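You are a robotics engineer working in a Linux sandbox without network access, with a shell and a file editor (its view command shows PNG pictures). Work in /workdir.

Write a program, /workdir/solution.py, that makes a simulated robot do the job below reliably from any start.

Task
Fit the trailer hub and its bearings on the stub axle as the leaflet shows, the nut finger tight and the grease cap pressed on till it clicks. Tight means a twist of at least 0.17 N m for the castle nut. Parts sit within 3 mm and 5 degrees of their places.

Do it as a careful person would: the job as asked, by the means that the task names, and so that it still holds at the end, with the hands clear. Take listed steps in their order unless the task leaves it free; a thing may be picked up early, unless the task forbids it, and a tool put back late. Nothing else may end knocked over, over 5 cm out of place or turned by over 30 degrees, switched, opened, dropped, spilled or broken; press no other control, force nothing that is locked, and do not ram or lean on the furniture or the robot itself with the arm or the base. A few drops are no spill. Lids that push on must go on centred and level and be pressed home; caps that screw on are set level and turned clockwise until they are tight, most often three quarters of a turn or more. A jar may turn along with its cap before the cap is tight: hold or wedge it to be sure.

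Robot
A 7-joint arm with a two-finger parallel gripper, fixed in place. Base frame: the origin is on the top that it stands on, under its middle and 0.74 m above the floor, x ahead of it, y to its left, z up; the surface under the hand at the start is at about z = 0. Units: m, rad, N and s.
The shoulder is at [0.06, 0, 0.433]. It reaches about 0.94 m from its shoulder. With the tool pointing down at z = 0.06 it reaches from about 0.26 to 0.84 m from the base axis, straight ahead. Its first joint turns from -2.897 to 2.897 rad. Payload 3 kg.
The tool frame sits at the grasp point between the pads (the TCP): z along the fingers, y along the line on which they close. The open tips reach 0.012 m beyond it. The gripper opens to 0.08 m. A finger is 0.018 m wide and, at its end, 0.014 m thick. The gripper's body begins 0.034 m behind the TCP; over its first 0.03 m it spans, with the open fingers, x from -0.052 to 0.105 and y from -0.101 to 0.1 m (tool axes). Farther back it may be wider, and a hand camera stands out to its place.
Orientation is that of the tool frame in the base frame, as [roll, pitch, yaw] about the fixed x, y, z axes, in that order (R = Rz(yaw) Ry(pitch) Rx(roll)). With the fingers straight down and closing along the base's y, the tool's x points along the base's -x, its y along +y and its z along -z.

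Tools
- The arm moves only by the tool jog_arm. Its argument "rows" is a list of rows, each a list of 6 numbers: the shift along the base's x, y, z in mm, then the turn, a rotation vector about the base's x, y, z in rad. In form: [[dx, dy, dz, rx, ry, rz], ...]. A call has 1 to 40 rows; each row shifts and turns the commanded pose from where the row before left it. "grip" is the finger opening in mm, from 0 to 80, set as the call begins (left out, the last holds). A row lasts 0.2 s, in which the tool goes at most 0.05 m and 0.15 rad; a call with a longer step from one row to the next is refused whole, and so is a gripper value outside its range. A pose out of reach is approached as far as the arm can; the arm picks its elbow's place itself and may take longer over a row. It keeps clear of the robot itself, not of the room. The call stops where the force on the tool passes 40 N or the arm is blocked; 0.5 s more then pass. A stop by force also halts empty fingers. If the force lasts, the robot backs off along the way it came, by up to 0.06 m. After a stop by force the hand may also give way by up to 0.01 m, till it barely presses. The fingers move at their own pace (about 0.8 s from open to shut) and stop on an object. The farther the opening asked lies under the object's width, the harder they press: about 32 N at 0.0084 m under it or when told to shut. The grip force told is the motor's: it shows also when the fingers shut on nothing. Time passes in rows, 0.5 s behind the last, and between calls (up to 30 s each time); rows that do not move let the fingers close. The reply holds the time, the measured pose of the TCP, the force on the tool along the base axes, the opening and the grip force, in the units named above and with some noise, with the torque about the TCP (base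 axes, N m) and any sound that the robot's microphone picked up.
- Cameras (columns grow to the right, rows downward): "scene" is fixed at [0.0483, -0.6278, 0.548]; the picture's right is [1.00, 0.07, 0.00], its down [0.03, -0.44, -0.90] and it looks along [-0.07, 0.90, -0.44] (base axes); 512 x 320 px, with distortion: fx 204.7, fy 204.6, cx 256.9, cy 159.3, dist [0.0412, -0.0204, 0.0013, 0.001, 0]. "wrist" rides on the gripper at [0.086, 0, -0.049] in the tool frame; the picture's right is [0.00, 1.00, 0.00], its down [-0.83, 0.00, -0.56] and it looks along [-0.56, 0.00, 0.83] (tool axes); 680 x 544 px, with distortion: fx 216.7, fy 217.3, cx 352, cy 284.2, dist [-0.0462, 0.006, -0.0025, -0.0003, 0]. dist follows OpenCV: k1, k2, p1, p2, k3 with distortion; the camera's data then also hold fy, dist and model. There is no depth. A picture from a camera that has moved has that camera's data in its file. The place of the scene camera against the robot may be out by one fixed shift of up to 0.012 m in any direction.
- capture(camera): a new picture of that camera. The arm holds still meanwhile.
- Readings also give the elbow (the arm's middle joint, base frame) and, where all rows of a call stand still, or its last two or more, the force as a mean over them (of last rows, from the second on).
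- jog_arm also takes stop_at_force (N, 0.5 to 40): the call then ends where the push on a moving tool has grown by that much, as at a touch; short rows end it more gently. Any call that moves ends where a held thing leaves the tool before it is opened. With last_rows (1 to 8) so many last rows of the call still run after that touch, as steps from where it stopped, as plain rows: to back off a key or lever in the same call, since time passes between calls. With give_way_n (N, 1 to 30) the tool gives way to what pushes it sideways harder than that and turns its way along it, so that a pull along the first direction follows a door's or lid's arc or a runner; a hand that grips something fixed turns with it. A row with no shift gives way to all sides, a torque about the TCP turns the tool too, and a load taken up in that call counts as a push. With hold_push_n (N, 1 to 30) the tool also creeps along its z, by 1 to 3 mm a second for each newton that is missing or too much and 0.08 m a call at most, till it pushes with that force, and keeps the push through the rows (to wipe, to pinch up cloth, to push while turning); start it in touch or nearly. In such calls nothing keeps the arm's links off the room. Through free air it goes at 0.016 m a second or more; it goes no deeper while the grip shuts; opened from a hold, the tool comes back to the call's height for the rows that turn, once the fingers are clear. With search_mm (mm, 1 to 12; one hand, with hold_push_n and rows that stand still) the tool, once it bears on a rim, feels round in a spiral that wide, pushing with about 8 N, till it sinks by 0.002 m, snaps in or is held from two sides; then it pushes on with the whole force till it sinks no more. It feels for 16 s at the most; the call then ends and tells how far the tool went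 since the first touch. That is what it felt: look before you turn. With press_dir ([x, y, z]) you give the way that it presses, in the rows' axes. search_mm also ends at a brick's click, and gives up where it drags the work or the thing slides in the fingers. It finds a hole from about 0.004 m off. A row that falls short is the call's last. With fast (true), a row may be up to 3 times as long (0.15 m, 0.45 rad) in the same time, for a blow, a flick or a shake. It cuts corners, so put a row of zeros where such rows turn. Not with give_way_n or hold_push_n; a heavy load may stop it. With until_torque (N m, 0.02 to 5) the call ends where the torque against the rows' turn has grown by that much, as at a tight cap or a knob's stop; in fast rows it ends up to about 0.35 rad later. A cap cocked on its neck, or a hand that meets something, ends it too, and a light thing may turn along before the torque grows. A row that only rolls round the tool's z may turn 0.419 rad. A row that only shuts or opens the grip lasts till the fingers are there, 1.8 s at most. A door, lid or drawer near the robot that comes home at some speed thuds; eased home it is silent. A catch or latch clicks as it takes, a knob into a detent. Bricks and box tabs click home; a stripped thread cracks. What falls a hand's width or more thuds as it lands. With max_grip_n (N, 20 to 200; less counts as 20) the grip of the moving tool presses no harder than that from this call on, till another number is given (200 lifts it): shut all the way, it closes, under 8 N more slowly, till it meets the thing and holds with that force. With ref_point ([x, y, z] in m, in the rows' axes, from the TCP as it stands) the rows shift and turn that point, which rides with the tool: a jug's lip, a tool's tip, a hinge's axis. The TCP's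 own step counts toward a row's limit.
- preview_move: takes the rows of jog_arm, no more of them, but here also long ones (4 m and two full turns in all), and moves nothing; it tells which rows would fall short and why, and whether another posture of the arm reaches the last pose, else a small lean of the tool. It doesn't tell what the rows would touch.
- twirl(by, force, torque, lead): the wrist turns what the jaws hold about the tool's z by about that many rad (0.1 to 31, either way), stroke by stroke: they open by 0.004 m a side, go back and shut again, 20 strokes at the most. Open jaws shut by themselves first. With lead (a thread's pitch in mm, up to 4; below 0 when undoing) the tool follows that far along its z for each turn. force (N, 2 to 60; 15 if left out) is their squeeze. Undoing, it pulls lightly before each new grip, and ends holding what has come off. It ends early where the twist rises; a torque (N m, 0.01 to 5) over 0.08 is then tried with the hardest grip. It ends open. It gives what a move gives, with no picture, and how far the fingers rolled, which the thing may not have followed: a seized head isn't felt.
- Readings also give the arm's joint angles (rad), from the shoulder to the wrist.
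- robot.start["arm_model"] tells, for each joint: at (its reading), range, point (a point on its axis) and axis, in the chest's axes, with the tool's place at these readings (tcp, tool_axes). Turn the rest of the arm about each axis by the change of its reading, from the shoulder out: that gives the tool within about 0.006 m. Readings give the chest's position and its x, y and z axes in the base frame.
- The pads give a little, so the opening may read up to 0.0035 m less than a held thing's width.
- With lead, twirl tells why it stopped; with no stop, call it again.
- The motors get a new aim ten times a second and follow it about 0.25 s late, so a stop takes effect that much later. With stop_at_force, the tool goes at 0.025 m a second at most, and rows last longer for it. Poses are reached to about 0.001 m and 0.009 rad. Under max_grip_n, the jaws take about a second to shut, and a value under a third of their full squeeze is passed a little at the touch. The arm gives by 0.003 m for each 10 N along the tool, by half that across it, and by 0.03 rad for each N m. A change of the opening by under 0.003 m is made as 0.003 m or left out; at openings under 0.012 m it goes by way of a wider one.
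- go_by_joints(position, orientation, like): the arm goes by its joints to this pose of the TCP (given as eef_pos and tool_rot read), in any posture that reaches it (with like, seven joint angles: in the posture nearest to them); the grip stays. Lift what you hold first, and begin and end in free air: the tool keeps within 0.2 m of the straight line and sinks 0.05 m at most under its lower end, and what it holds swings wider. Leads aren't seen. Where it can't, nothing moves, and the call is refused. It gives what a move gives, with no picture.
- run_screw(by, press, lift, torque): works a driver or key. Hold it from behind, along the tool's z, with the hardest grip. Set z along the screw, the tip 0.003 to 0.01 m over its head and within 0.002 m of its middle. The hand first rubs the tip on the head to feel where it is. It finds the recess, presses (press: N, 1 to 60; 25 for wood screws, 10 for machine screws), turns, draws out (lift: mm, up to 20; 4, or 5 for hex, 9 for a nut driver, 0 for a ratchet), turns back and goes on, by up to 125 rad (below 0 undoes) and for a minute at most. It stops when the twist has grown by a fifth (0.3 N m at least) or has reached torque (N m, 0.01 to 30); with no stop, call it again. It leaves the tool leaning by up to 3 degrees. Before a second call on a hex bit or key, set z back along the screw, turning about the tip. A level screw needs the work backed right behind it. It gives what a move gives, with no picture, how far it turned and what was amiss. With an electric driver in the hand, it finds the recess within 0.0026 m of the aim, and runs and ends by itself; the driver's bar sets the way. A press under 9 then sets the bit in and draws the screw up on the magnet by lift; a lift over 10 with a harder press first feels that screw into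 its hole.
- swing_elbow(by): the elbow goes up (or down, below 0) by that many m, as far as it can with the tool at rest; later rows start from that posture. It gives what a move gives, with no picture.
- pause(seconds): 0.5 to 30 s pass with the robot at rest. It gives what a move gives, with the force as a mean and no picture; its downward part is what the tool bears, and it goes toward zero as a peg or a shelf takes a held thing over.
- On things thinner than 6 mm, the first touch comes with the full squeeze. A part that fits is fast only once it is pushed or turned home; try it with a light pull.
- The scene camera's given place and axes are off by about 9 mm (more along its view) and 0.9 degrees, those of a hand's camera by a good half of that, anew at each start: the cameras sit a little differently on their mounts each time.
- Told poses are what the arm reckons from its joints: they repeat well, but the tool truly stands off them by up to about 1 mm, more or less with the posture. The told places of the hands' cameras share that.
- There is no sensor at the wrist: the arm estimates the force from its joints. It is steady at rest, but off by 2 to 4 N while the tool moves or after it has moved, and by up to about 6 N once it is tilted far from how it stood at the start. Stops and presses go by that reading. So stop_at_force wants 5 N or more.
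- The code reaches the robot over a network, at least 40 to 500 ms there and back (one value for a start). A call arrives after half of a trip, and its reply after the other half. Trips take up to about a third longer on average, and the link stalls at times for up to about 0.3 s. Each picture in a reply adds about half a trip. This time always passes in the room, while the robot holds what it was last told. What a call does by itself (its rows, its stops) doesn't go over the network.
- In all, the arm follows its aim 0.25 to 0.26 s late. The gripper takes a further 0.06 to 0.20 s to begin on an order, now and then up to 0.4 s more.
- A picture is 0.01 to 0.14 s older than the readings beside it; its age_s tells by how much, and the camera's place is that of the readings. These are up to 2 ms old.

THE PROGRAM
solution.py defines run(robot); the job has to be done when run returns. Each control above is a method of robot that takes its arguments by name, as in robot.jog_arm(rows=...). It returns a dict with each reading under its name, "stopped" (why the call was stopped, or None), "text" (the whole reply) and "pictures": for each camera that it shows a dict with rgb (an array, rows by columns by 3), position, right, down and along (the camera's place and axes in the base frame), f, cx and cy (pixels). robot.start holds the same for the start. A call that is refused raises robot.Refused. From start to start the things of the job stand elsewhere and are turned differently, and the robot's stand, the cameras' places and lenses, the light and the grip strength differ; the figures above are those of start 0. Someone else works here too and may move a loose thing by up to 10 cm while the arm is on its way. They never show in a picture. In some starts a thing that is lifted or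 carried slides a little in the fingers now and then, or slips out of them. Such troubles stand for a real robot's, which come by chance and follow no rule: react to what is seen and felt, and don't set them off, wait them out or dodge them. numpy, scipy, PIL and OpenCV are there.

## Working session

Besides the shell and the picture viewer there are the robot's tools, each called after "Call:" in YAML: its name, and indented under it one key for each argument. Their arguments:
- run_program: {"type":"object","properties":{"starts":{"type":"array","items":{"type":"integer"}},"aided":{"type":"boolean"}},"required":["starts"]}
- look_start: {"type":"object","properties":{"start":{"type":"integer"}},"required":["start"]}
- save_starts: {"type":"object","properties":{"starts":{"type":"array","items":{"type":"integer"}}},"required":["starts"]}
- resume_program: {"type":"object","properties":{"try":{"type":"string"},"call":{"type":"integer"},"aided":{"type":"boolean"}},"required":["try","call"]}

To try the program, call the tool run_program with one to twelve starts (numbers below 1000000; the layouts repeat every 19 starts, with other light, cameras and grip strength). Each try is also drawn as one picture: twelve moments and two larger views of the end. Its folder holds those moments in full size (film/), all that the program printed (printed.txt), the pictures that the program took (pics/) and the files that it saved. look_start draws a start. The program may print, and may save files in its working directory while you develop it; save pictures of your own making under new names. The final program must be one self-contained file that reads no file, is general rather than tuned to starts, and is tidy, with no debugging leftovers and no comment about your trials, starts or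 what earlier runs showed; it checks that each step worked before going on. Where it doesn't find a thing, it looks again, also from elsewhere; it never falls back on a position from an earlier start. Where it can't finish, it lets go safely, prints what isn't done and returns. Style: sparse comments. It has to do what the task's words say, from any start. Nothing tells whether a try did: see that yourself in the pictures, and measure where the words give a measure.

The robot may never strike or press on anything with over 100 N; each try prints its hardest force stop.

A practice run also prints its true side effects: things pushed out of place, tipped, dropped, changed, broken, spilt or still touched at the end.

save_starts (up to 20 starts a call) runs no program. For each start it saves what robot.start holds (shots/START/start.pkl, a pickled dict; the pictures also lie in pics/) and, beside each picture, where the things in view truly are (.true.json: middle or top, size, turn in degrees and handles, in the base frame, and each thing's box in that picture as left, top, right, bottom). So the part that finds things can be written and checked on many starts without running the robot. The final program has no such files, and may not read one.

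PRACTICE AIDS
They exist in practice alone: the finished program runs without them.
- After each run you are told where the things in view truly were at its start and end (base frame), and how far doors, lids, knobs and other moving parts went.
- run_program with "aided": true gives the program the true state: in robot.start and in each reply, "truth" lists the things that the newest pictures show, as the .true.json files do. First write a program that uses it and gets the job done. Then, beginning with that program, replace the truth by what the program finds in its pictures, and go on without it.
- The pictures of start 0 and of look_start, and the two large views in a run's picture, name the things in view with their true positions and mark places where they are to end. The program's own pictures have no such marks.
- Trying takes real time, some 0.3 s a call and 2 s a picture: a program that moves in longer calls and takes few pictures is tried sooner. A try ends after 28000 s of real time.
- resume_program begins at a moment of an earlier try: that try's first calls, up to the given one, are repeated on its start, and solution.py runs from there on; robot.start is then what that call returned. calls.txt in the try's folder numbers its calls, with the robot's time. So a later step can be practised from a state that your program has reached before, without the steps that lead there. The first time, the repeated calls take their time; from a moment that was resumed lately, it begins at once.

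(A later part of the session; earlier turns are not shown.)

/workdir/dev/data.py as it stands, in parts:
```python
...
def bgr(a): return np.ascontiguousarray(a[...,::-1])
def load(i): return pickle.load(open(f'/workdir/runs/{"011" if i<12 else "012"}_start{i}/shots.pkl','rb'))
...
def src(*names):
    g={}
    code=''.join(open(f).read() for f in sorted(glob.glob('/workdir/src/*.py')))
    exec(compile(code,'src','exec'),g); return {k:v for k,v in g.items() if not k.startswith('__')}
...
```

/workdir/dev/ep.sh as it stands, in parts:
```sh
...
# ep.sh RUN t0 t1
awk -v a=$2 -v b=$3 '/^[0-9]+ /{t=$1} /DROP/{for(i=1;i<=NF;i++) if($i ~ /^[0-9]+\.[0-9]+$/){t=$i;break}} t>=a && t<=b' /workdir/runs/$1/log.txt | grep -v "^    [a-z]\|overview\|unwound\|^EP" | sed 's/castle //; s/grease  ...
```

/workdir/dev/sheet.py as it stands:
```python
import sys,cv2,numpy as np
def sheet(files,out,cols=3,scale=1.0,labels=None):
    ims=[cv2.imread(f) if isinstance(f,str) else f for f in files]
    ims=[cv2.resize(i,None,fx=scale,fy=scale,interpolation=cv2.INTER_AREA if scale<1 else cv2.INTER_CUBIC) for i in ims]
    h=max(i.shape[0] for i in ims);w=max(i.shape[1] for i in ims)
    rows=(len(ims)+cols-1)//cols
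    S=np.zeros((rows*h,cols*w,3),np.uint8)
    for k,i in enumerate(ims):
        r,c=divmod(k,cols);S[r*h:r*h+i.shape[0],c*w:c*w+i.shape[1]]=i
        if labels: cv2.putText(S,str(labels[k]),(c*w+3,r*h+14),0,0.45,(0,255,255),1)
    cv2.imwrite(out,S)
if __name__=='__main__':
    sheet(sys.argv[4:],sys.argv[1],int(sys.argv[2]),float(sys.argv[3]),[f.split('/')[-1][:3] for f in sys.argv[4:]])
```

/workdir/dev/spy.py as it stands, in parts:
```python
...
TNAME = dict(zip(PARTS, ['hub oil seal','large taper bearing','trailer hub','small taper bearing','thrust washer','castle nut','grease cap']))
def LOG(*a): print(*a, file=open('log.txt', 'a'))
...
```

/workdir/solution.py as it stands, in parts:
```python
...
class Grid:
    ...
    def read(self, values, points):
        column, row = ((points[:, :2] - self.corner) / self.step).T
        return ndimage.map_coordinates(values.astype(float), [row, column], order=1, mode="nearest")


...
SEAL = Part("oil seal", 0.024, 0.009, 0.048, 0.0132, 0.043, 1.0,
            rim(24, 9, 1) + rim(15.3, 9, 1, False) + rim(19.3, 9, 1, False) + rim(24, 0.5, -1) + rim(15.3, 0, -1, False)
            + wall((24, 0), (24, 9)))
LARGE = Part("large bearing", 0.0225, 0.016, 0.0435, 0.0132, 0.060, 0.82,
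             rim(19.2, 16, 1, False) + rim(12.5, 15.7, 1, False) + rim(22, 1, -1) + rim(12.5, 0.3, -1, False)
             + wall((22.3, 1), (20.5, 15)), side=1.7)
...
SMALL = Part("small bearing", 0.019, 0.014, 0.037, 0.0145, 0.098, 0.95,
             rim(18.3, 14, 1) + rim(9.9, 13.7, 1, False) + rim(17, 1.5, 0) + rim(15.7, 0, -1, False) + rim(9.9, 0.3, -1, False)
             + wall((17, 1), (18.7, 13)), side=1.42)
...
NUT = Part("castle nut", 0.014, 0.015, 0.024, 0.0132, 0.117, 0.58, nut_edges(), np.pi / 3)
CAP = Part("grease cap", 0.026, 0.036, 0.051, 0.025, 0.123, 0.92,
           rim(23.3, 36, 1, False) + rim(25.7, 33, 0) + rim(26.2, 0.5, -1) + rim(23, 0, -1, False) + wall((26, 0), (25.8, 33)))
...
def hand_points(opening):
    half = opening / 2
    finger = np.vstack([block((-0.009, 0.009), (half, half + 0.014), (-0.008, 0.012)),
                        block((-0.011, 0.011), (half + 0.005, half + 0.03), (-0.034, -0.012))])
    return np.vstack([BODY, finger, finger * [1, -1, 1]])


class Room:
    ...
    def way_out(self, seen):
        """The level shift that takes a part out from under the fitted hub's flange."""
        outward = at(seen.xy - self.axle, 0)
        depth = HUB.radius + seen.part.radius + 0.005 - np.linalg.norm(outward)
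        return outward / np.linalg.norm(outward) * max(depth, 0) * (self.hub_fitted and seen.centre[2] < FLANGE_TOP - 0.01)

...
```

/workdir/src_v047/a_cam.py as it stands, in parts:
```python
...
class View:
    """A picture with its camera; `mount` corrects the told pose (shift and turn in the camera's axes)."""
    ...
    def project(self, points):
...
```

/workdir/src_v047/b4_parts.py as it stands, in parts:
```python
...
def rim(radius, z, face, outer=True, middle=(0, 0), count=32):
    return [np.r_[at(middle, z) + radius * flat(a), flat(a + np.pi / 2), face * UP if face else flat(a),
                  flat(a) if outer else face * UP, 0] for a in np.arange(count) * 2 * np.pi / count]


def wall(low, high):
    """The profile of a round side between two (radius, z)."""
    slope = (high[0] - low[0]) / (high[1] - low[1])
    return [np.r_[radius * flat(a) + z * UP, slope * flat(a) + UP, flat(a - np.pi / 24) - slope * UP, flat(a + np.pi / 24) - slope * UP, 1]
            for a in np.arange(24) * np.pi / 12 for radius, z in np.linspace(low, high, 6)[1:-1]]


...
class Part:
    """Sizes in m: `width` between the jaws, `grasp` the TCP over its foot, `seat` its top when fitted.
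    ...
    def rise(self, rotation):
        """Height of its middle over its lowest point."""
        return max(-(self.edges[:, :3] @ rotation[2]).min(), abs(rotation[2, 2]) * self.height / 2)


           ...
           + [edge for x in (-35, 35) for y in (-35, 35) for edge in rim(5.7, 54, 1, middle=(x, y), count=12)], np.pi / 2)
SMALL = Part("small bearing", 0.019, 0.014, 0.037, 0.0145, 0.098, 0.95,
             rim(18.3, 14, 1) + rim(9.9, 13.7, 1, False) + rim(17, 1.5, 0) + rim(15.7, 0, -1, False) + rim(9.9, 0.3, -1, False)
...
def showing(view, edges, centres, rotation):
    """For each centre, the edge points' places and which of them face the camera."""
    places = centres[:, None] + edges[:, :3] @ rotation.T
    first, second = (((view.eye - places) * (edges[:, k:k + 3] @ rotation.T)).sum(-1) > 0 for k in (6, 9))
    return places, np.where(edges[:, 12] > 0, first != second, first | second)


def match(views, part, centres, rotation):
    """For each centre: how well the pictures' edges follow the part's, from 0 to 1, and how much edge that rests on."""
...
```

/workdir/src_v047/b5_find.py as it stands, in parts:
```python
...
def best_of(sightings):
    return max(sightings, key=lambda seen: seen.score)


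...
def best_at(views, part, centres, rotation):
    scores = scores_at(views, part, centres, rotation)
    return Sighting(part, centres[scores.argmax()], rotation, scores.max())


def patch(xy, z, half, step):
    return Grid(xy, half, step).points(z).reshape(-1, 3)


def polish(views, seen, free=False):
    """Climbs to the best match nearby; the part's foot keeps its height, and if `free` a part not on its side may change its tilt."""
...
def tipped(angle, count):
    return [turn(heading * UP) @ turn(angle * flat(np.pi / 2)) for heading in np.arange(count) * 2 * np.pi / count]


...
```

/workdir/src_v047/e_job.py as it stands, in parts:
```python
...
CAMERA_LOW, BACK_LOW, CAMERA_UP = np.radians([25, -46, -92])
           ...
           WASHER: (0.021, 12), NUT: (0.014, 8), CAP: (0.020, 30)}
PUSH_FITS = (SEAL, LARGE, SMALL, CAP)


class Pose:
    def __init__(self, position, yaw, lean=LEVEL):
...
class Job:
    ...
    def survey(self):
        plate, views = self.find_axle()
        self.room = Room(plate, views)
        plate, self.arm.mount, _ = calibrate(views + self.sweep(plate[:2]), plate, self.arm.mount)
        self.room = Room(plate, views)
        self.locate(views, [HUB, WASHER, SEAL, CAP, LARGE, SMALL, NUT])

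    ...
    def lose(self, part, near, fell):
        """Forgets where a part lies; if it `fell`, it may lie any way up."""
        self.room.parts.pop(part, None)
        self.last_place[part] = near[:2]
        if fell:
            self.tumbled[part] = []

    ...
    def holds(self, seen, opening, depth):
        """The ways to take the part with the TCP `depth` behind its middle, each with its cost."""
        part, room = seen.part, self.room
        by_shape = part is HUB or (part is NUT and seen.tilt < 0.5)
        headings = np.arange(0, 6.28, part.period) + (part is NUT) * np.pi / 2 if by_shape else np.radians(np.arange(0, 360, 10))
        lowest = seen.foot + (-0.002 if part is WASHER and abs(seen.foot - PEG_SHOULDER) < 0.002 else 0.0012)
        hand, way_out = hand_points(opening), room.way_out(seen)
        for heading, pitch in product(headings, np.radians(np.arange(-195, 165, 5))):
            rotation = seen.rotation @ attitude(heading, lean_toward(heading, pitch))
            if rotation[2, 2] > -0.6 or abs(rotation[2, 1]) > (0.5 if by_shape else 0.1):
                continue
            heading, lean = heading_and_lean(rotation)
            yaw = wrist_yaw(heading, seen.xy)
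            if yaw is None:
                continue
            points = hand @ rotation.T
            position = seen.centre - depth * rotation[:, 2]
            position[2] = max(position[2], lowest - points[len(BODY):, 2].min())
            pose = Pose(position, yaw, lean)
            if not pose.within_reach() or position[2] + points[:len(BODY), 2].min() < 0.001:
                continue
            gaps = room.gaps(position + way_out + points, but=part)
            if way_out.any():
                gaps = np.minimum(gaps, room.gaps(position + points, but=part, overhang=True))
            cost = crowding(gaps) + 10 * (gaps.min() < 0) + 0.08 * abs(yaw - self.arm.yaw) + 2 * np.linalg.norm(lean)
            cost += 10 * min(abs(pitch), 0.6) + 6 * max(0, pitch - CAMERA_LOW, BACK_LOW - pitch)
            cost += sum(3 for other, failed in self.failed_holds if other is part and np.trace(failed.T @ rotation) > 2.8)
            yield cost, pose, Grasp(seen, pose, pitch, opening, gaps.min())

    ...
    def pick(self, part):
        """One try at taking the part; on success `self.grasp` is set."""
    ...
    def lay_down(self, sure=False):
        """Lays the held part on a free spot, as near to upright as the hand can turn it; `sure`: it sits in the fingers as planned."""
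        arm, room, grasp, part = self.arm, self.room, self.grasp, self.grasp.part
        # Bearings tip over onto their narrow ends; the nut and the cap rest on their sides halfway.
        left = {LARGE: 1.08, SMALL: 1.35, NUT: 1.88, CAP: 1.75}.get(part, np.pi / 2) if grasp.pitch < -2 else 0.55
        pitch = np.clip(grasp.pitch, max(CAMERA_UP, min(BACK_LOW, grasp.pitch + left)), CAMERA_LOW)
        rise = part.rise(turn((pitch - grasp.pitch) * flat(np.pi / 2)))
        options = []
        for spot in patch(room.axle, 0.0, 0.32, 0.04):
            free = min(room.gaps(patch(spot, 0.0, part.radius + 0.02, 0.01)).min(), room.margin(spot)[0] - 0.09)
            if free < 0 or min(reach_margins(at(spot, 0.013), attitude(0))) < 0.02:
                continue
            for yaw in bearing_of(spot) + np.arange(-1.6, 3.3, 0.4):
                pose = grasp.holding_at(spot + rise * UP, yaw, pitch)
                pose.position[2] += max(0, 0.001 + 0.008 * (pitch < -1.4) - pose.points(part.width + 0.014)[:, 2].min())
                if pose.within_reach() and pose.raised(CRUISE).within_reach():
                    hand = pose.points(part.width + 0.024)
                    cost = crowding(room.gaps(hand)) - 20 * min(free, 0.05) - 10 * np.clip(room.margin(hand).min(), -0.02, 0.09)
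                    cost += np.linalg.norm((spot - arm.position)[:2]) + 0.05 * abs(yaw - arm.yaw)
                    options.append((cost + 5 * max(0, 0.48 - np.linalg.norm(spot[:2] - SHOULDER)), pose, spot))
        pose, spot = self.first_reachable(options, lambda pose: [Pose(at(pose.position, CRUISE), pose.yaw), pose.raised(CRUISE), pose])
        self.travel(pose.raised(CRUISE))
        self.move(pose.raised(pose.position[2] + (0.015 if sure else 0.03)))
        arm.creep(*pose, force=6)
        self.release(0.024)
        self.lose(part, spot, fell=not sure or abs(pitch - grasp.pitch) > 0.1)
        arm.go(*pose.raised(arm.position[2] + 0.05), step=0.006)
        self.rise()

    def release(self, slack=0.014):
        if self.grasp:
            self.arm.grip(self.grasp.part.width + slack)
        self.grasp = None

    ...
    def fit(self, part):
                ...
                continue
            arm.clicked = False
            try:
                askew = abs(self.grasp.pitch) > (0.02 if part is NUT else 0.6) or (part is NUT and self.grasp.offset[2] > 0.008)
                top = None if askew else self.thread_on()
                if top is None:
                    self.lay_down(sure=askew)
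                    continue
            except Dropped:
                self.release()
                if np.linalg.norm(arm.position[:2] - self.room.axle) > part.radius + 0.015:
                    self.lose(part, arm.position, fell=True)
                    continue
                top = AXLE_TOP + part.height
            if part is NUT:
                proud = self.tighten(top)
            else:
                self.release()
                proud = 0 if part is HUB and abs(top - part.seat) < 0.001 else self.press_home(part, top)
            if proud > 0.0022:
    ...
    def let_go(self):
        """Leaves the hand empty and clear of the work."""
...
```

```bash
cd /workdir && python - <<'E'
def sub(p, *pairs):
    s = open(p).read()
    for old, new in pairs:
        assert s.count(old) == 1, (p, old, s.count(old))
        s = s.replace(old, new)
    open(p, 'w').write(s)
sub('src/e_job.py',
('''PUSH_FITS = (SEAL, LARGE, SMALL, CAP)
''', '''PUSH_FITS = (SEAL, LARGE, SMALL, CAP)
# The tilt at which an overturned part is let go: bearings then tip upright, the nut and the cap rest on their sides.
RELEASE_TILTS = {LARGE: 1.08, SMALL: 1.35, NUT: 1.88, CAP: 1.75}
'''),
('''        # Bearings tip over onto their narrow ends; the nut and the cap rest on their sides halfway.
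        left = {LARGE: 1.08, SMALL: 1.35, NUT: 1.88, CAP: 1.75}.get(part, np.pi / 2) if grasp.pitch < -2 else 0.55
''', '''        left = RELEASE_TILTS.get(part, np.pi / 2) if grasp.pitch < -2 else 0.55
'''),
('''        hand, way_out = hand_points(opening), room.way_out(seen)
''', '''        hand, way_out = hand_points(opening), room.way_out(seen)
        # A bearing that stands on its wide end is taken with the low corners of leaning pads.
        wide_foot = (part is LARGE and seen.tilt < 0.5) or (part is SMALL and seen.tilt > 2.6)
'''),
('''            position = seen.centre - depth * rotation[:, 2]
''', '''            position = seen.centre - rotation @ [wide_foot * np.clip(-0.012 * rotation[2, 0], -0.005, 0.005), 0, depth]
'''),
('''            except Dropped:
                self.release()
''', '''            except Dropped:
                self.failed_holds.append((part, self.grasp.pose.rotation))
                self.release()
'''))
E
cat > dev/smallflip.py <<'E'

import os
N = int(os.getcwd().split('start')[-1])
_holds = Job.holds
def holds(self, seen, opening, depth):
    for cost, pose, grasp in _holds(self, seen, opening, depth):
        yield cost + (50 * abs(grasp.pitch - CAMERA_LOW) if seen.tilt < 0.3 else 0), pose, grasp
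Job.holds = holds
def main(job):
    job.survey(); job.waiting = [SMALL]; arm = job.arm; P = SMALL; name = TNAME[P]
    lefts = [[1.08, 1.22, 1.35], [1.22, 1.08, 1.08]][N % 2] * 2; trail = None
    for _ in range(22):
        try: job.pick(P)
        except Trouble as e: LOG('EP trouble', e, trail); break
        if not job.grasp: LOG('EP X'); continue
        if trail: LOG('EP', trail, '-> pitch %.0f' % np.degrees(job.grasp.pitch), arm.reply['t']); trail = None
        try:
            inverted = abs(job.grasp.pitch) > 2.2
            if not lefts: break
            if abs(job.grasp.pitch) < 0.6: job.grasp.pitch -= np.pi; RELEASE_TILTS[P] = 1.08
            elif inverted: RELEASE_TILTS[P] = lefts.pop(0); trail = 'left %.2f w%.1f' % (RELEASE_TILTS[P], 1000 * arm.width)
            else: trail = 'side'
            job.lay_down(True)
        except Dropped:
            LOG('EP DROPPED', trail); trail = None; job.release(); job.lose(P, arm.position, True)
    job.let_go()
E
cat src/*.py dev/spy.py dev/smallflip.py > solution.py
```

```text
(no output)
```

Call:
run_program:
  starts: [139,140,141,142]
  aided: true

```text
start 139: the program ran to its end; ended at 1195 s after 479 calls; force stops 0; side effects: none; picture: runs/050_start139/film.png
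truly, at the start (base frame, m): hub oil seal middle [0.121, 0.547, 0.005], turned 43.0 degrees; large taper bearing middle [0.392, 0.505, 0.008], turned 22.0 degrees; trailer hub middle [0.337, 0.185, 0.03], turned 99.0 degrees; small taper bearing middle [0.215, 0.54, 0.007], turned -124.0 degrees; thrust washer middle [0.3, 0.548, 0.018], turned -90.0 degrees; castle nut middle [0.065, 0.397, 0.008], turned -76.0 degrees; grease cap middle [0.327, 0.315, 0.018], turned -110.0 degrees
truly, at the end (base frame, m): hub oil seal middle [0.121, 0.547, 0.005], turned 43.0 degrees; large taper bearing middle [0.392, 0.505, 0.008], turned 22.0 degrees; trailer hub middle [0.337, 0.185, 0.03], turned 99.0 degrees; small taper bearing middle [0.235, 0.671, 0.007], turned -108.0 degrees; thrust washer middle [0.3, 0.548, 0.018], turned -90.0 degrees; castle nut middle [0.065, 0.397, 0.008], turned -76.0 degrees; grease cap middle [0.327, 0.315, 0.018], turned -110.0 degrees

start 140: the program ran to its end; ended at 896 s after 441 calls; force stops 0; side effects: none; picture: runs/050_start140/film.png
truly, at the start (base frame, m): hub oil seal middle [0.329, 0.14, 0.005], turned 109.0 degrees; large taper bearing middle [0.305, 0.331, 0.008], turned -121.0 degrees; trailer hub middle [0.349, 0.68, 0.03], turned -98.0 degrees; small taper bearing middle [0.189, 0.299, 0.007], turned 50.0 degrees; thrust washer middle [0.25, 0.252, 0.018], turned 90.0 degrees; castle nut middle [0.351, 0.205, 0.008], turned 58.0 degrees; grease cap middle [0.399, 0.32, 0.018], turned 121.0 degrees; hub leaflet middle [-0.004, 0.485, 0.133], turned 90.0 degrees
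truly, at the end (base frame, m): hub oil seal middle [0.316, 0.137, 0.005], turned 114.0 degrees; large taper bearing middle [0.305, 0.331, 0.008], turned -121.0 degrees; trailer hub middle [0.349, 0.68, 0.03], turned -98.0 degrees; small taper bearing middle [0.515, 0.171, 0.007], turned 55.0 degrees; thrust washer middle [0.25, 0.252, 0.018], turned 90.0 degrees; castle nut middle [0.347, 0.208, 0.008], turned 50.0 degrees; grease cap middle [0.399, 0.32, 0.018], turned 121.0 degrees

start 141: the program ran to its end; ended at 969 s after 346 calls; force stops 0; side effects: none; picture: runs/050_start141/film.png
truly, at the start (base frame, m): hub oil seal middle [0.685, 0.333, 0.005], turned -144.0 degrees; large taper bearing middle [0.461, 0.283, 0.008], turned 19.0 degrees; trailer hub middle [0.311, -0.015, 0.03], turned -153.0 degrees; small taper bearing middle [0.655, 0.128, 0.007], turned 73.0 degrees; thrust washer middle [0.67, 0.246, 0.018], turned -135.0 degrees; castle nut middle [0.431, 0.055, 0.008], turned -34.0 degrees; grease cap middle [0.36, 0.237, 0.018], turned -171.0 degrees; hub leaflet middle [0.742, -0.039, 0.133], turned -135.0 degrees
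truly, at the end (base frame, m): hub oil seal middle [0.685, 0.333, 0.005], turned -144.0 degrees; large taper bearing middle [0.461, 0.283, 0.008], turned 19.0 degrees; trailer hub middle [0.311, -0.015, 0.03], turned -153.0 degrees; small taper bearing middle [0.384, -0.211, 0.017], turned -31.0 degrees; thrust washer middle [0.67, 0.246, 0.018], turned -135.0 degrees; castle nut middle [0.431, 0.055, 0.008], turned -34.0 degrees; grease cap middle [0.36, 0.237, 0.018], turned -171.0 degrees; hub leaflet middle [0.742, -0.039, 0.133], turned -135.0 degrees

start 142: the program crashed; ended at 693 s after 317 calls; force stops 0; side effects: wh outer is still touched; picture: runs/050_start142/film.png
truly, at the start (base frame, m): hub oil seal middle [0.116, 0.497, 0.005], turned 35.0 degrees; large taper bearing middle [0.185, 0.609, 0.008], turned 179.0 degrees; trailer hub middle [0.261, 0.152, 0.03], turned 78.0 degrees; thrust washer middle [0.3, 0.548, 0.018], turned -90.0 degrees; castle nut middle [0.387, 0.565, 0.008], turned -126.0 degrees; grease cap middle [0.379, 0.298, 0.018], turned -163.0 degrees; hub leaflet middle [0.539, 0.44, 0.133], turned -89.0 degrees
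truly, at the end (base frame, m): hub oil seal middle [0.116, 0.497, 0.005], turned 35.0 degrees; large taper bearing middle [0.185, 0.609, 0.008], turned 179.0 degrees; trailer hub middle [0.26, 0.152, 0.03], turned 78.0 degrees; small taper bearing middle [0.515, 0.03, 0.142], turned -177.0 degrees; thrust washer middle [0.3, 0.548, 0.018], turned -90.0 degrees; castle nut middle [0.387, 0.565, 0.008], turned -126.0 degrees; grease cap middle [0.379, 0.298, 0.018], turned -163.0 degrees; hub leaflet middle [0.539, 0.44, 0.133], turned -89.0 degrees
Traceback (most recent call last):
  File "solution.py", line 1336, in run
    try: main(JOB)
         ~~~~^^^^^
  File "solution.py", line 1362, in main
    job.lay_down(True)
    ~~~~~~~~~~~~^^^^^^
  File "solution.py", line 1300, in g
    try: r = f(self, *a, **k)
             ~^^^^^^^^^^^^^^^
  File "solution.py", line 1085, in lay_down
    self.move(pose.raised(pose.position[2] + (0.015 if sure else 0.03)))
    ~~~~~~~~~^^^^^^^^^^^^^^^^^^^^^^^^^^^^^^^^^^^^^^^^^^^^^^^^^^^^^^^^^^^
  File "solution.py", line 788, in move
    raise Trouble("the arm's way is blocked")
<run_path>.Trouble: the arm's way is blocked
```

```bash
cd /workdir && for r in runs/050_*; do echo == $r; grep -E "^EP|  ! |lay_down|likeliest" $r/log.txt | sed -E 's/small bearing//; s/err \[[^]]*\]//; s/stopped in row//' | cut -c1-120; done
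```

```text
== runs/050_start139
97 lay_down [0.275 0.671] lean 1.61
118 likeliest merit 1.15  sc 0.81 tilt 180 at [0.25, 0.668, 0.007]  true tilt 180
175 lay_down [0.275 0.671] lean 1.49
196 likeliest merit 0.60  sc 0.48 tilt 65 at [0.279, 0.676, 0.018]  true tilt 81
231 likeliest merit 0.43  sc 0.39 tilt 81 at [0.278, 0.677, 0.018]  true tilt 81
277 likeliest merit 0.74  sc 0.49 tilt 81 at [0.277, 0.676, 0.018]  true tilt 81
EP left 1.22 w37.1 -> pitch -60 316.3
341 lay_down [0.275 0.671] lean 0.81
362 likeliest merit 1.33  sc 0.98 tilt 0 at [0.274, 0.671, 0.007]  true tilt 0
EP side -> pitch 25 386.7
416 lay_down [0.275 0.671] lean 1.61
438 likeliest merit 1.15  sc 0.82 tilt 180 at [0.253, 0.653, 0.007]  true tilt 180
497 lay_down [0.275 0.671] lean 1.61
518 likeliest merit 1.30  sc 0.96 tilt 0 at [0.258, 0.673, 0.007]  true tilt 0
EP left 1.08 w35.7 -> pitch 25 542.4
572 lay_down [0.275 0.671] lean 1.61
594 likeliest merit 1.16  sc 0.82 tilt 180 at [0.244, 0.673, 0.007]  true tilt 180
653 lay_down [0.275 0.671] lean 1.61
676 likeliest merit 1.26  sc 0.92 tilt 0 at [0.26, 0.67, 0.007]  true tilt 0
EP left 1.08 w36.0 -> pitch 25 700.1
730 lay_down [0.275 0.671] lean 1.61
751 likeliest merit 1.14  sc 0.80 tilt 180 at [0.251, 0.663, 0.007]
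813 lay_down [0.275 0.671] lean 1.48
834 likeliest merit 1.26  sc 0.92 tilt 0 at [0.257, 0.669, 0.007]  true tilt 0
EP left 1.22 w35.9 -> pitch 25 858.1
888 lay_down [0.275 0.671] lean 1.60
910 likeliest merit 1.16  sc 0.83 tilt 180 at [0.239, 0.67, 0.007]  true tilt 180
972 lay_down [0.275 0.671] lean 1.60
993 likeliest merit 1.31  sc 0.97 tilt 0 at [0.26, 0.67, 0.007]  true tilt 0
EP left 1.08 w35.5 -> pitch 25 1017.5
1048 lay_down [0.275 0.671] lean 1.60
1069 likeliest merit 1.17  sc 0.83 tilt 180 at [0.247, 0.668, 0.007]  true tilt 180
1124 lay_down [0.275 0.671] lean 1.60
1145 likeliest merit 1.32  sc 0.98 tilt 0 at [0.262, 0.67, 0.007]  true tilt 0
EP left 1.08 w35.5 -> pitch 25 1171.6
1193 lay_down [0.235 0.671] lean 0.44
== runs/050_start140
  ! 85.5  16: the held thing left the tool; the commanded pose is now the measured one [0.473 0.138 0.157] 0.0242
EP DROPPED None
109 likeliest merit 1.31  sc 1.00 tilt 0 at [0.47, 0.249, 0.007]  true tilt 0
161 lay_down [0.514 0.129] lean 1.60
182 likeliest merit 1.35  sc 1.01 tilt 0 at [0.517, 0.103, 0.007]  true tilt 0
230 lay_down [0.514 0.129] lean 1.60
252 likeliest merit 1.28  sc 0.94 tilt 180 at [0.518, 0.151, 0.007]
298 lay_down [0.514 0.129] lean 1.61
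319 likeliest merit 1.42  sc 1.08 tilt 0 at [0.521, 0.154, 0.007]  true tilt 0
EP left 1.08 w37.2 -> pitch 25 342.2
  ! 362.2  18: the arm was blocked; the commanded pose is now the measured one [0.516 0.141 0.067] 0.0364
   creep lay_down False [1.9 1.7 0.3] 0.0674 [-3.8, -1.3, 2.5]
368 lay_down [0.514 0.129] lean 1.60
389 likeliest merit 1.26  sc 0.92 tilt 180 at [0.517, 0.154, 0.007]  true tilt 180
440 lay_down [0.514 0.129] lean 1.48
466 likeliest merit 1.34  sc 1.00 tilt 0 at [0.485, 0.129, 0.007]  true tilt 0
EP left 1.22 w35.9 -> pitch 25 492.0
  ! 494.3  4: the held thing left the tool; the commanded pose is now the measured one [0.484 0.132 0.1  ] 0.0091
EP DROPPED None
511 likeliest merit 1.37  sc 1.04 tilt 0 at [0.457, 0.107, 0.007]  true tilt 0
  ! 540.7  6: the held thing left the tool; the commanded pose is now the measured one [0.41  0.225 0.155] 0.0307
EP DROPPED None
556 likeliest merit 1.16  sc 0.89 tilt 180 at [0.303, 0.223, 0.007]  true tilt 180
608 lay_down [0.514 0.129] lean 1.36
633 likeliest merit 1.40  sc 1.06 tilt 0 at [0.492, 0.14, 0.007]  true tilt 0
EP left 1.35 w35.9 -> pitch 25 655.1
681 lay_down [0.514 0.129] lean 1.60
702 likeliest merit 1.25  sc 0.91 tilt 180 at [0.517, 0.164, 0.007]  true tilt 180
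  ! 729.0  3: the held thing left the tool; the commanded pose is now the measured one [0.517 0.162 0.062] 0.0224
EP DROPPED left 1.08 w36.4
746 likeliest merit 1.26  sc 0.91 tilt 180 at [0.518, 0.159, 0.007]  true tilt 180
  ! 776.8  4: the held thing left the tool; the commanded pose is now the measured one [0.516 0.159 0.106] 0.0109
EP DROPPED left 1.22 w35.9
800 likeliest merit 1.27  sc 0.93 tilt 180 at [0.522, 0.162, 0.007]  true tilt 180
  ! 826.5  7: the held thing left the tool; the commanded pose is now the measured one [0.522 0.161 0.155] 0.0174
EP DROPPED left 1.35 w35.6
842 likeliest merit 1.22  sc 0.95 tilt 0 at [0.406, 0.106, 0.007]  true tilt 0
894 lay_down [0.514 0.169] lean 0.44
== runs/050_start141
92 lay_down [ 0.403 -0.169] lean 1.60
108 likeliest merit 1.15  sc 0.83 tilt 180 at [0.385, -0.187, 0.007]
160 lay_down [ 0.403 -0.169] lean 1.48
175 likeliest merit 1.28  sc 0.95 tilt 0 at [0.389, -0.202, 0.007]  true tilt 0
EP left 1.22 w35.7 -> pitch 25 202.8
233 lay_down [ 0.403 -0.169] lean 1.61
248 likeliest merit 1.15  sc 0.81 tilt 180 at [0.391, -0.191, 0.007]  true tilt 180
304 lay_down [ 0.403 -0.169] lean 1.60
320 likeliest merit 1.27  sc 0.92 tilt 0 at [0.413, -0.174, 0.007]  true tilt 0
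EP left 1.08 w35.7 -> pitch 25 341.8
372 lay_down [ 0.403 -0.169] lean 1.61
387 likeliest merit 0.05  sc 0.17 tilt 180 at [0.546, -0.116, 0.007]  true tilt 81
413 likeliest merit 0.48  sc 0.31 tilt 81 at [0.537, -0.269, 0.018]  true tilt 81
460 likeliest merit 0.03  sc 0.11 tilt 81 at [0.55, -0.295, 0.018]  true tilt 81
491 likeliest merit 0.35  sc 0.49 tilt 180 at [0.479, 0.17, 0.016]  true tilt 81
537 likeliest merit 0.17  sc 0.31 tilt 0 at [0.476, 0.167, 0.016]  true tilt 81
565 likeliest merit 0.29  sc 0.30 tilt 81 at [0.337, 0.326, 0.018]  true tilt 81
613 likeliest merit -0.10  sc 0.09 tilt 81 at [0.348, 0.297, 0.018]  true tilt 81
640 likeliest merit 0.42  sc 0.23 tilt 81 at [0.545, -0.339, 0.018]  true tilt 81
686 likeliest merit -0.06  sc 0.20 tilt 30 at [0.579, -0.352, 0.014]  true tilt 81
715 likeliest merit 0.12  sc 0.10 tilt 50 at [0.348, -0.079, 0.017]  true tilt 81
763 likeliest merit -0.29  sc 0.07 tilt 81 at [0.29, -0.076, 0.018]  true tilt 81
788 likeliest merit 0.23  sc 0.32 tilt 81 at [0.339, 0.36, 0.018]  true tilt 81
836 likeliest merit -0.13  sc 0.07 tilt 81 at [0.315, 0.322, 0.018]  true tilt 81
863 likeliest merit 0.22  sc 0.26 tilt 81 at [0.542, -0.334, 0.018]  true tilt 81
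908 likeliest merit 0.08  sc 0.33 tilt 156 at [0.572, -0.356, 0.014]  true tilt 81
938 likeliest merit 0.09  sc 0.00 tilt 0 at [0.275, -0.128, 0.007]  true tilt 81
EP trouble the  was not found None
== runs/050_start142
94 lay_down [0.475 0.071] lean 1.60
121 likeliest merit 1.28  sc 0.93 tilt 180 at [0.475, 0.071, 0.007]  true tilt 180
  ! 155.1  4: the held thing left the tool; the commanded pose is now the measured one [0.475 0.065 0.082] 0.0171
EP DROPPED left 1.08 w35.7
175 likeliest merit 1.28  sc 0.98 tilt 0 at [0.416, -0.024, 0.007]  true tilt 0
  ! 221.7  19: the held thing left the tool; the commanded pose is now the measured one [0.48  0.063 0.155] 0.0072
EP DROPPED None
253 likeliest merit 1.12  sc 0.86 tilt 179 at [0.413, 0.197, 0.007]  true tilt 180
314 lay_down [0.475 0.071] lean 1.57
330 likeliest merit 1.39  sc 1.05 tilt 0 at [0.478, 0.044, 0.007]  true tilt 0
EP left 1.22 w36.8 -> pitch 25 352.5
  ! 370.5  16: the held thing left the tool; the commanded pose is now the measured one [0.442 0.104 0.154] 0.0293
EP DROPPED None
402 likeliest merit 0.89  sc 0.95 tilt 50 at [0.334, 0.157, 0.017]  true tilt 48
486 lay_down [0.475 0.071] lean 1.61
501 likeliest merit 1.39  sc 1.06 tilt 0 at [0.467, 0.121, 0.007]  true tilt 0
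  ! 536.2  5: the held thing left the tool; the commanded pose is now the measured one [0.468 0.119 0.111] 0.0
EP DROPPED None
561 likeliest merit 1.21  sc 0.91 tilt 180 at [0.43, 0.196, 0.007]
624 lay_down [0.475 0.071] lean 1.36
652 likeliest merit 1.39  sc 1.05 tilt 0 at [0.464, 0.042, 0.007]  true tilt 0
EP left 1.35 w36.2 -> pitch 25 674.3
  ! 687.9  2: the arm was blocked (hand on something outside); the commanded pose is now the measured one [0.516 0.021 0
  ! 690.1  2: the arm was blocked (hand on something outside); the commanded pose is now the measured one [0.516 0.021 0
  ! 692.2  2: the arm was blocked (hand on something outside); the commanded pose is now the measured one [0.516 0.021 0
    job.lay_down(True)
  File "solution.py", line 1085, in lay_down
```

View /workdir/runs/050_start142/film.png

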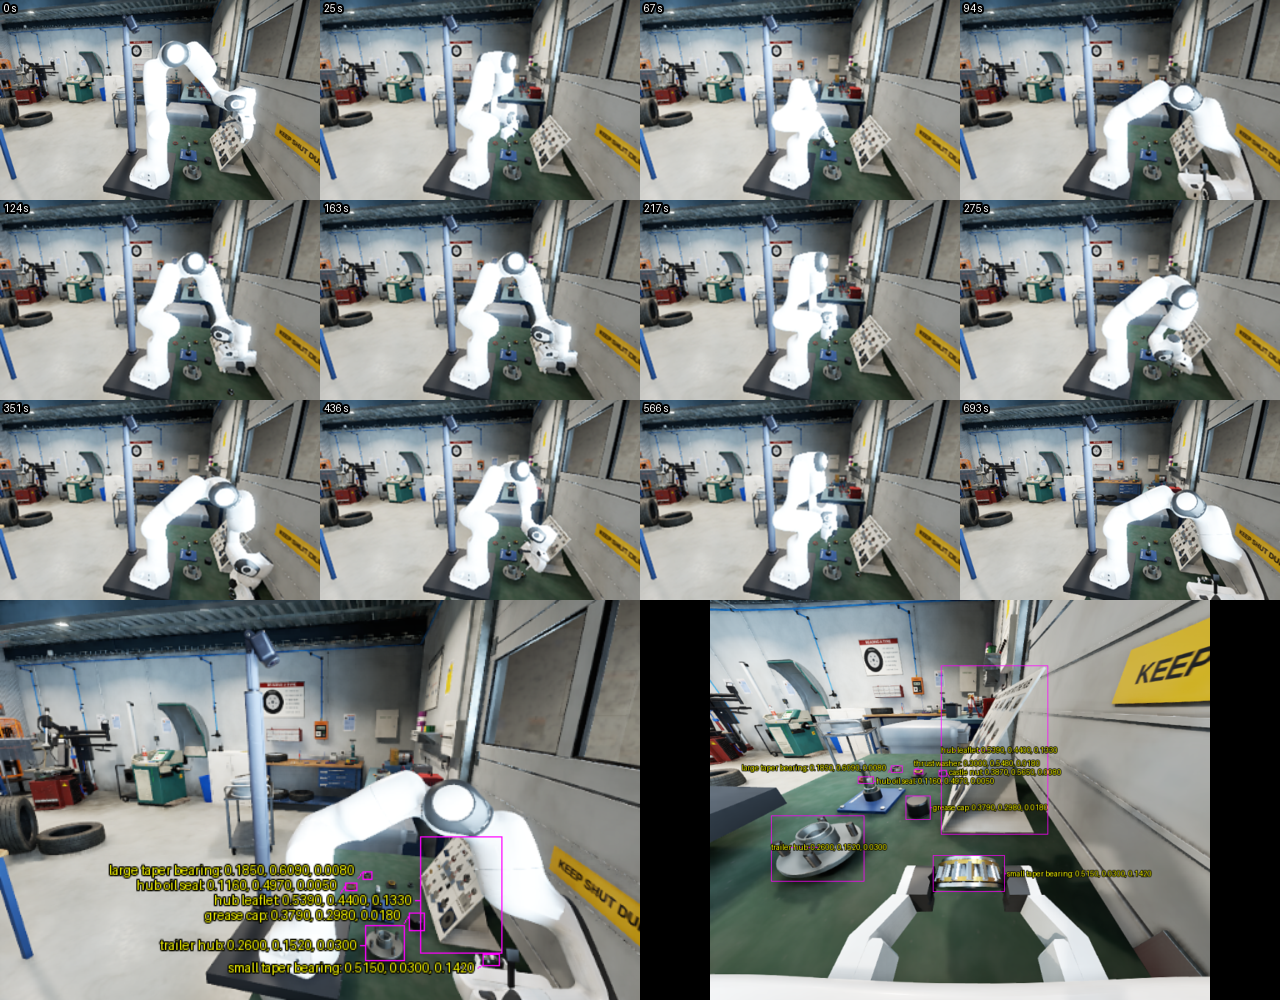

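```bash
cd /workdir; cat > /tmp/t2.py <<'E'
import sys; sys.path.insert(0,'/workdir/dev')
from data import *
globals().update(src())
ims=[];lab=[]
for run,items in [('050_start141',[(373,388,(.384,-.211,.017))]),('050_start139',[(176,200,(.278,.677,.018)),(280,312,(.278,.677,.018))]),('044_start123',[(642,669,(.066,.593,.018))])]:
    S=pickle.load(open(f'/workdir/runs/{run}/shots.pkl','rb'))
    for t0,t1,p in items:
        for s in [s for s in S if t0<=s['t']<=t1]:
            u,v=View(s,s['mount']).project(np.array([p],float))[0]
            ims.append(cv2.resize(cv2.getRectSubPix(bgr(s['rgb']),(70,70),(float(u),float(v))),None,fx=3.5,fy=3.5,interpolation=cv2.INTER_CUBIC)); lab.append('%.0f'%s['t'])
            if len(lab)%4==1: print([t for t in s['truth'] if 'small' in t['name']])
sheet(ims,'/workdir/dev/o.png',5,1,lab)
S=pickle.load(open('/workdir/runs/050_start142/shots.pkl','rb'))
best=[s for s in S if 95<s['t']<122]
sheet([bgr(s['rgb'][:440]) for s in best],'/tmp/o2.png',2,0.9,['%.0f'%s['t'] for s in best])
E
python /tmp/t2.py
```

```text
[{'name': 'small taper bearing', 'centre': [0.384, -0.211, 0.017], 'size': [0.038, 0.038, 0.014], 'yaw': -31.0, 'tilt': 81, 'foot_top_z': [-0.007, 0.042]}]
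[{'name': 'small taper bearing', 'centre': [0.279, 0.675, 0.017], 'size': [0.038, 0.038, 0.014], 'yaw': 128.0, 'tilt': 81, 'foot_top_z': [-0.007, 0.042]}]
[{'name': 'small taper bearing', 'centre': [0.279, 0.675, 0.017], 'size': [0.038, 0.038, 0.014], 'yaw': 128.0, 'tilt': 81, 'foot_top_z': [-0.007, 0.042]}]
[{'name': 'small taper bearing', 'centre': [0.066, 0.594, 0.017], 'size': [0.038, 0.038, 0.014], 'yaw': 158.0, 'tilt': 81, 'foot_top_z': [-0.01, 0.045]}]
```

View /workdir/dev/o.png

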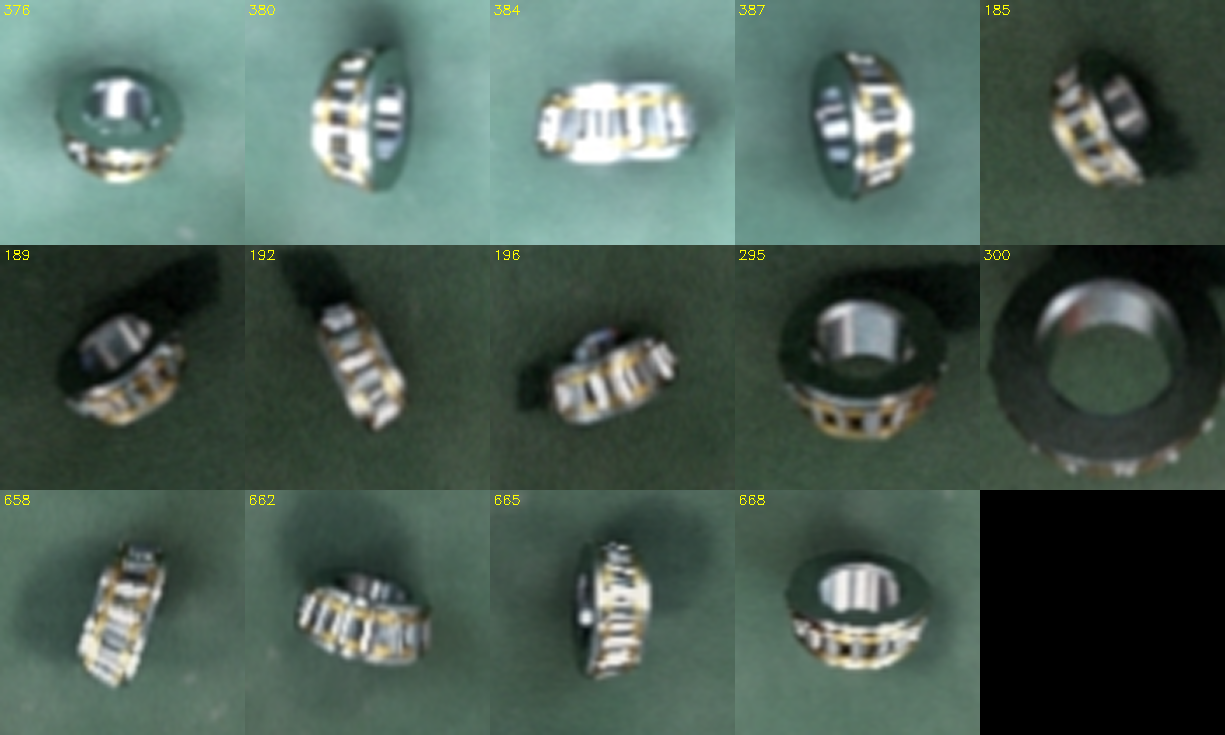

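View /tmp/o2.png

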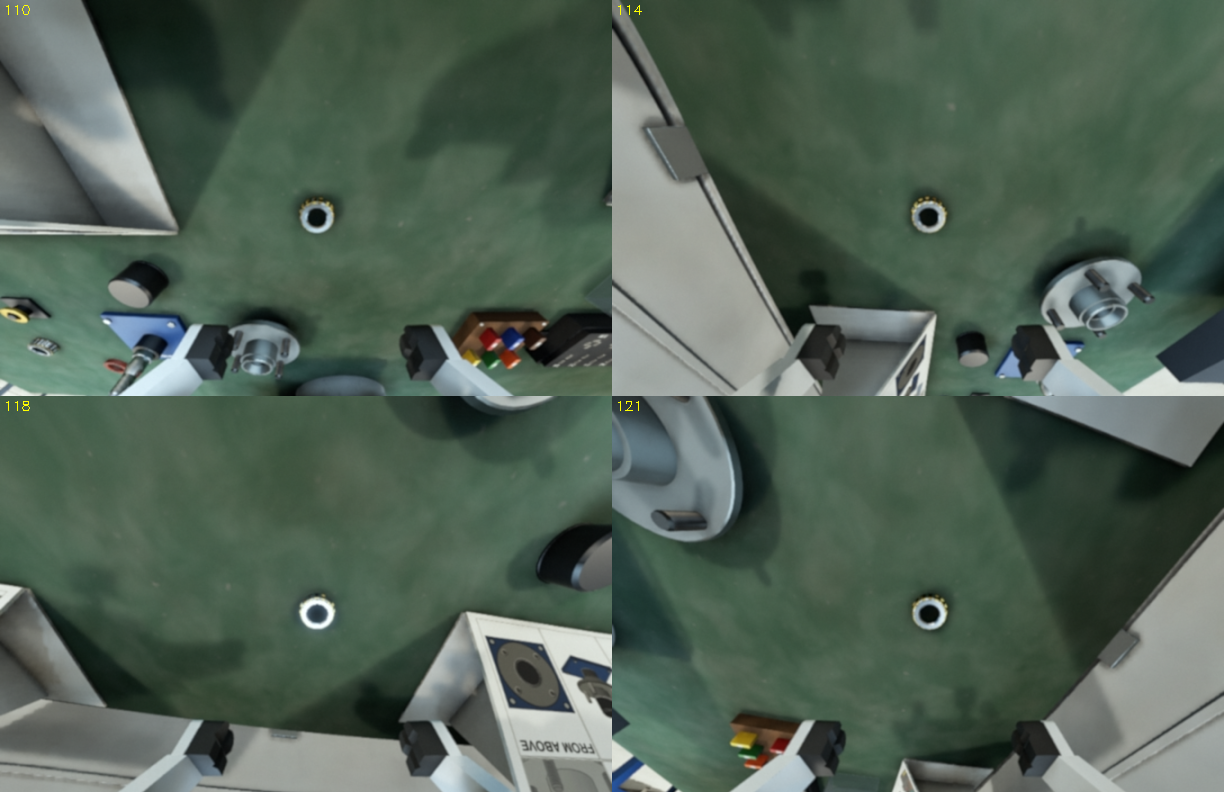

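```bash
cd /workdir && cat dev/data.py | head -40; cat > dev/t_side.py <<'E'
import sys; sys.path.insert(0,'/workdir/dev')
from data import *
globals().update(src())
import glob
def cases(name):
    out=[]
    for f in sorted(glob.glob('/workdir/runs/0[2-5]*/shots.pkl')):
        try: S=pickle.load(open(f,'rb'))
        except Exception: continue
        i=0;n=0
        while i+4<=len(S):
            g=S[i:i+4]
            T=[[t for t in s.get('truth') or [] if t['name']==name] for s in g]
            if all(s['tag']=='views_round' for s in g) and np.ptp([s['p'] for s in g],axis=0).max()<0.01:
                t=[x[0] for x in T if x]
                if t and 60<t[0]['tilt']<120 and s_near(g,t[0]) and n<3: out.append((f.split('/')[-2],g,S[:4],t[0])); n+=1
                i+=4
            else: i+=1
    return out
def s_near(g,t): return np.linalg.norm(g[0]['p'][:2]-t['centre'][:2])<(0.15 if g[0]['p'][2]<0.2 else 0.4)
C={n:cases(n) for n in ('small taper bearing','large taper bearing')}
pickle.dump(C,open('/workdir/dev/side_cases.pkl','wb'))
for n in C:
    for r,g,_,t in C[n]: print(n[:5],r,g[0]['t'],g[0]['p'].round(2),t['centre'],t['tilt'])
E
python dev/t_side.py
```

```text
import pickle,glob,sys,numpy as np,cv2
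sys.path.insert(0,'/workdir/dev')
from sheet import sheet
def bgr(a): return np.ascontiguousarray(a[...,::-1])
def load(i): return pickle.load(open(f'/workdir/runs/{"011" if i<12 else "012"}_start{i}/shots.pkl','rb'))
def truths(S):
    T={}
    for s in S:
        for t in s.get('truth') or []: T.setdefault(t['name'],t)
    return T
def src(*names):
    g={}
    code=''.join(open(f).read() for f in sorted(glob.glob('/workdir/src/*.py')))
    exec(compile(code,'src','exec'),g); return {k:v for k,v in g.items() if not k.startswith('__')}
NAMES=['hub oil seal','large taper bearing','trailer hub','small taper bearing','thrust washer','castle nut','grease cap']
def runs(pattern='01[68]_*'):
    for f in sorted(glob.glob(f'/workdir/runs/{pattern}/shots.pkl')):
        yield f.split('/')[-2], pickle.load(open(f,'rb'))
def truth_of(s,name=None):
    for t in s.get('truth') or []:
        if t['name']==(name or s['part']): return t
_runs=runs
def runs(pattern='01[68]_*'):
    import os
    cal=pickle.load(open('/workdir/dev/cal2.pkl','rb'))
    for r,S in _runs(pattern):
        for s in S:
            if r in cal: s['mount']=cal[r][1]; s['plate']=cal[r][0]
        yield r,S
small 044_start123 658.4 [0.08 0.59 0.16] [0.066, 0.594, 0.017] 81
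small 044_start123 685.0 [0.31 0.5  0.29] [0.066, 0.594, 0.017] 81
small 044_start123 733.3 [0.07 0.59 0.15] [0.066, 0.594, 0.017] 81
small 050_start139 185.1 [0.28 0.67 0.16] [0.279, 0.675, 0.017] 81
small 050_start139 217.8 [0.31 0.5  0.29] [0.279, 0.675, 0.017] 81
small 050_start139 266.3 [0.28 0.68 0.16] [0.279, 0.675, 0.017] 81
small 050_start141 376.4 [ 0.4  -0.17  0.16] [0.384, -0.211, 0.017] 81
small 050_start141 551.9 [ 0.62 -0.03  0.28] [0.384, -0.211, 0.017] 81
small 050_start141 774.4 [ 0.62 -0.03  0.28] [0.384, -0.211, 0.017] 81
```

```bash
cd /workdir && cat > dev/t_side2.py <<'E'
import sys; sys.path.insert(0,'/workdir/dev')
from data import *
globals().update(src())
C=pickle.load(open('/workdir/dev/side_cases.pkl','rb'))['small taper bearing']
groups={'top18.3':rim(18.3,14,1),'bore14':rim(9.9,13.7,1,False),'r17z1.5':rim(17,1.5,0),'foot15.7':rim(15.7,0,-1,False),'bore0':rim(9.9,.3,-1,False),'wall':wall((17,1),(18.7,13))}
for z in (0,1,2.5,4,7,10,11.5,13,14): groups['side%g'%z]=rim(17+z*.125,z,0)
def P(e): return Part('x',.019,.014,.037,0,0,1,e,side=1.42)
ims=[]
for r,g,_,t in C:
    V=[View(s,s['mount']) for s in g]; c=np.array(t['centre'])
    s=best_of(best_at(V,SMALL,patch(c,SMALL.rise(l),0.002,0.001),l) for l in tipped(1.42,72)); s=polish(V,s)
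    print(r,g[0]['t'],'%.2f'%s.score,((s.centre-c)*1000).round(1),'%.0f'%np.degrees(np.arctan2(s.rotation[1,2],s.rotation[0,2])),t['yaw'],' '.join('%s:%.2f'%(k,match(V,P(e),s.centre[None],s.rotation)[0][0]) for k,e in groups.items()))
    if g[0]['p'][2]<.2 and g[0]['t'] in (658.4,185.1,376.4):
      for v in V:
        u=v.project(c[None])[0]; im=cv2.resize(cv2.getRectSubPix(bgr(v.rgb),(60,60),(float(u[0]),float(u[1]))),None,fx=5,fy=5,interpolation=cv2.INTER_CUBIC)
        pl,seen=showing(v,SMALL.edges,s.centre[None],s.rotation)
        for q in v.project(pl[0][seen[0]]): cv2.circle(im,tuple(np.rint((q-u+29.5+.5)*5-.5).astype(int).tolist()),1,(0,0,255),-1)
        ims.append(im)
sheet(ims,'/workdir/dev/o.png',4,1,['']*len(ims))
E
python dev/t_side2.py
```

```text
Traceback (most recent call last):
  File "/workdir/dev/t_side2.py", line 12, in <module>
    print(r,g[0]['t'],'%.2f'%s.score,((s.centre-c)*1000).round(1),'%.0f'%np.degrees(np.arctan2(s.rotation[1,2],s.rotation[0,2])),t['yaw'],' '.join('%s:%.2f'%(k,match(V,P(e),s.centre[None],s.rotation)[0][0]) for k,e in groups.items()))
                                                                                                                                          ~~~~~~~~^^^^^^^^^^^^^^^^^^^^^^^^^^^^^^^^^^^^^^^^^^^^^^^^^^^^^^^^^^^^^^^^^^^^^^^^^^^^^^^^^^^^^^^
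  File "/workdir/dev/t_side2.py", line 12, in <genexpr>
    print(r,g[0]['t'],'%.2f'%s.score,((s.centre-c)*1000).round(1),'%.0f'%np.degrees(np.arctan2(s.rotation[1,2],s.rotation[0,2])),t['yaw'],' '.join('%s:%.2f'%(k,match(V,P(e),s.centre[None],s.rotation)[0][0]) for k,e in groups.items()))
                                                                                                                                                                ~~~~~^^^^^^^^^^^^^^^^^^^^^^^^^^^^^^^^^^
  File "src", line 332, in match
  File "src", line 97, in sample
ValueError: cannot reshape array of size 0 into shape (0,2)
```

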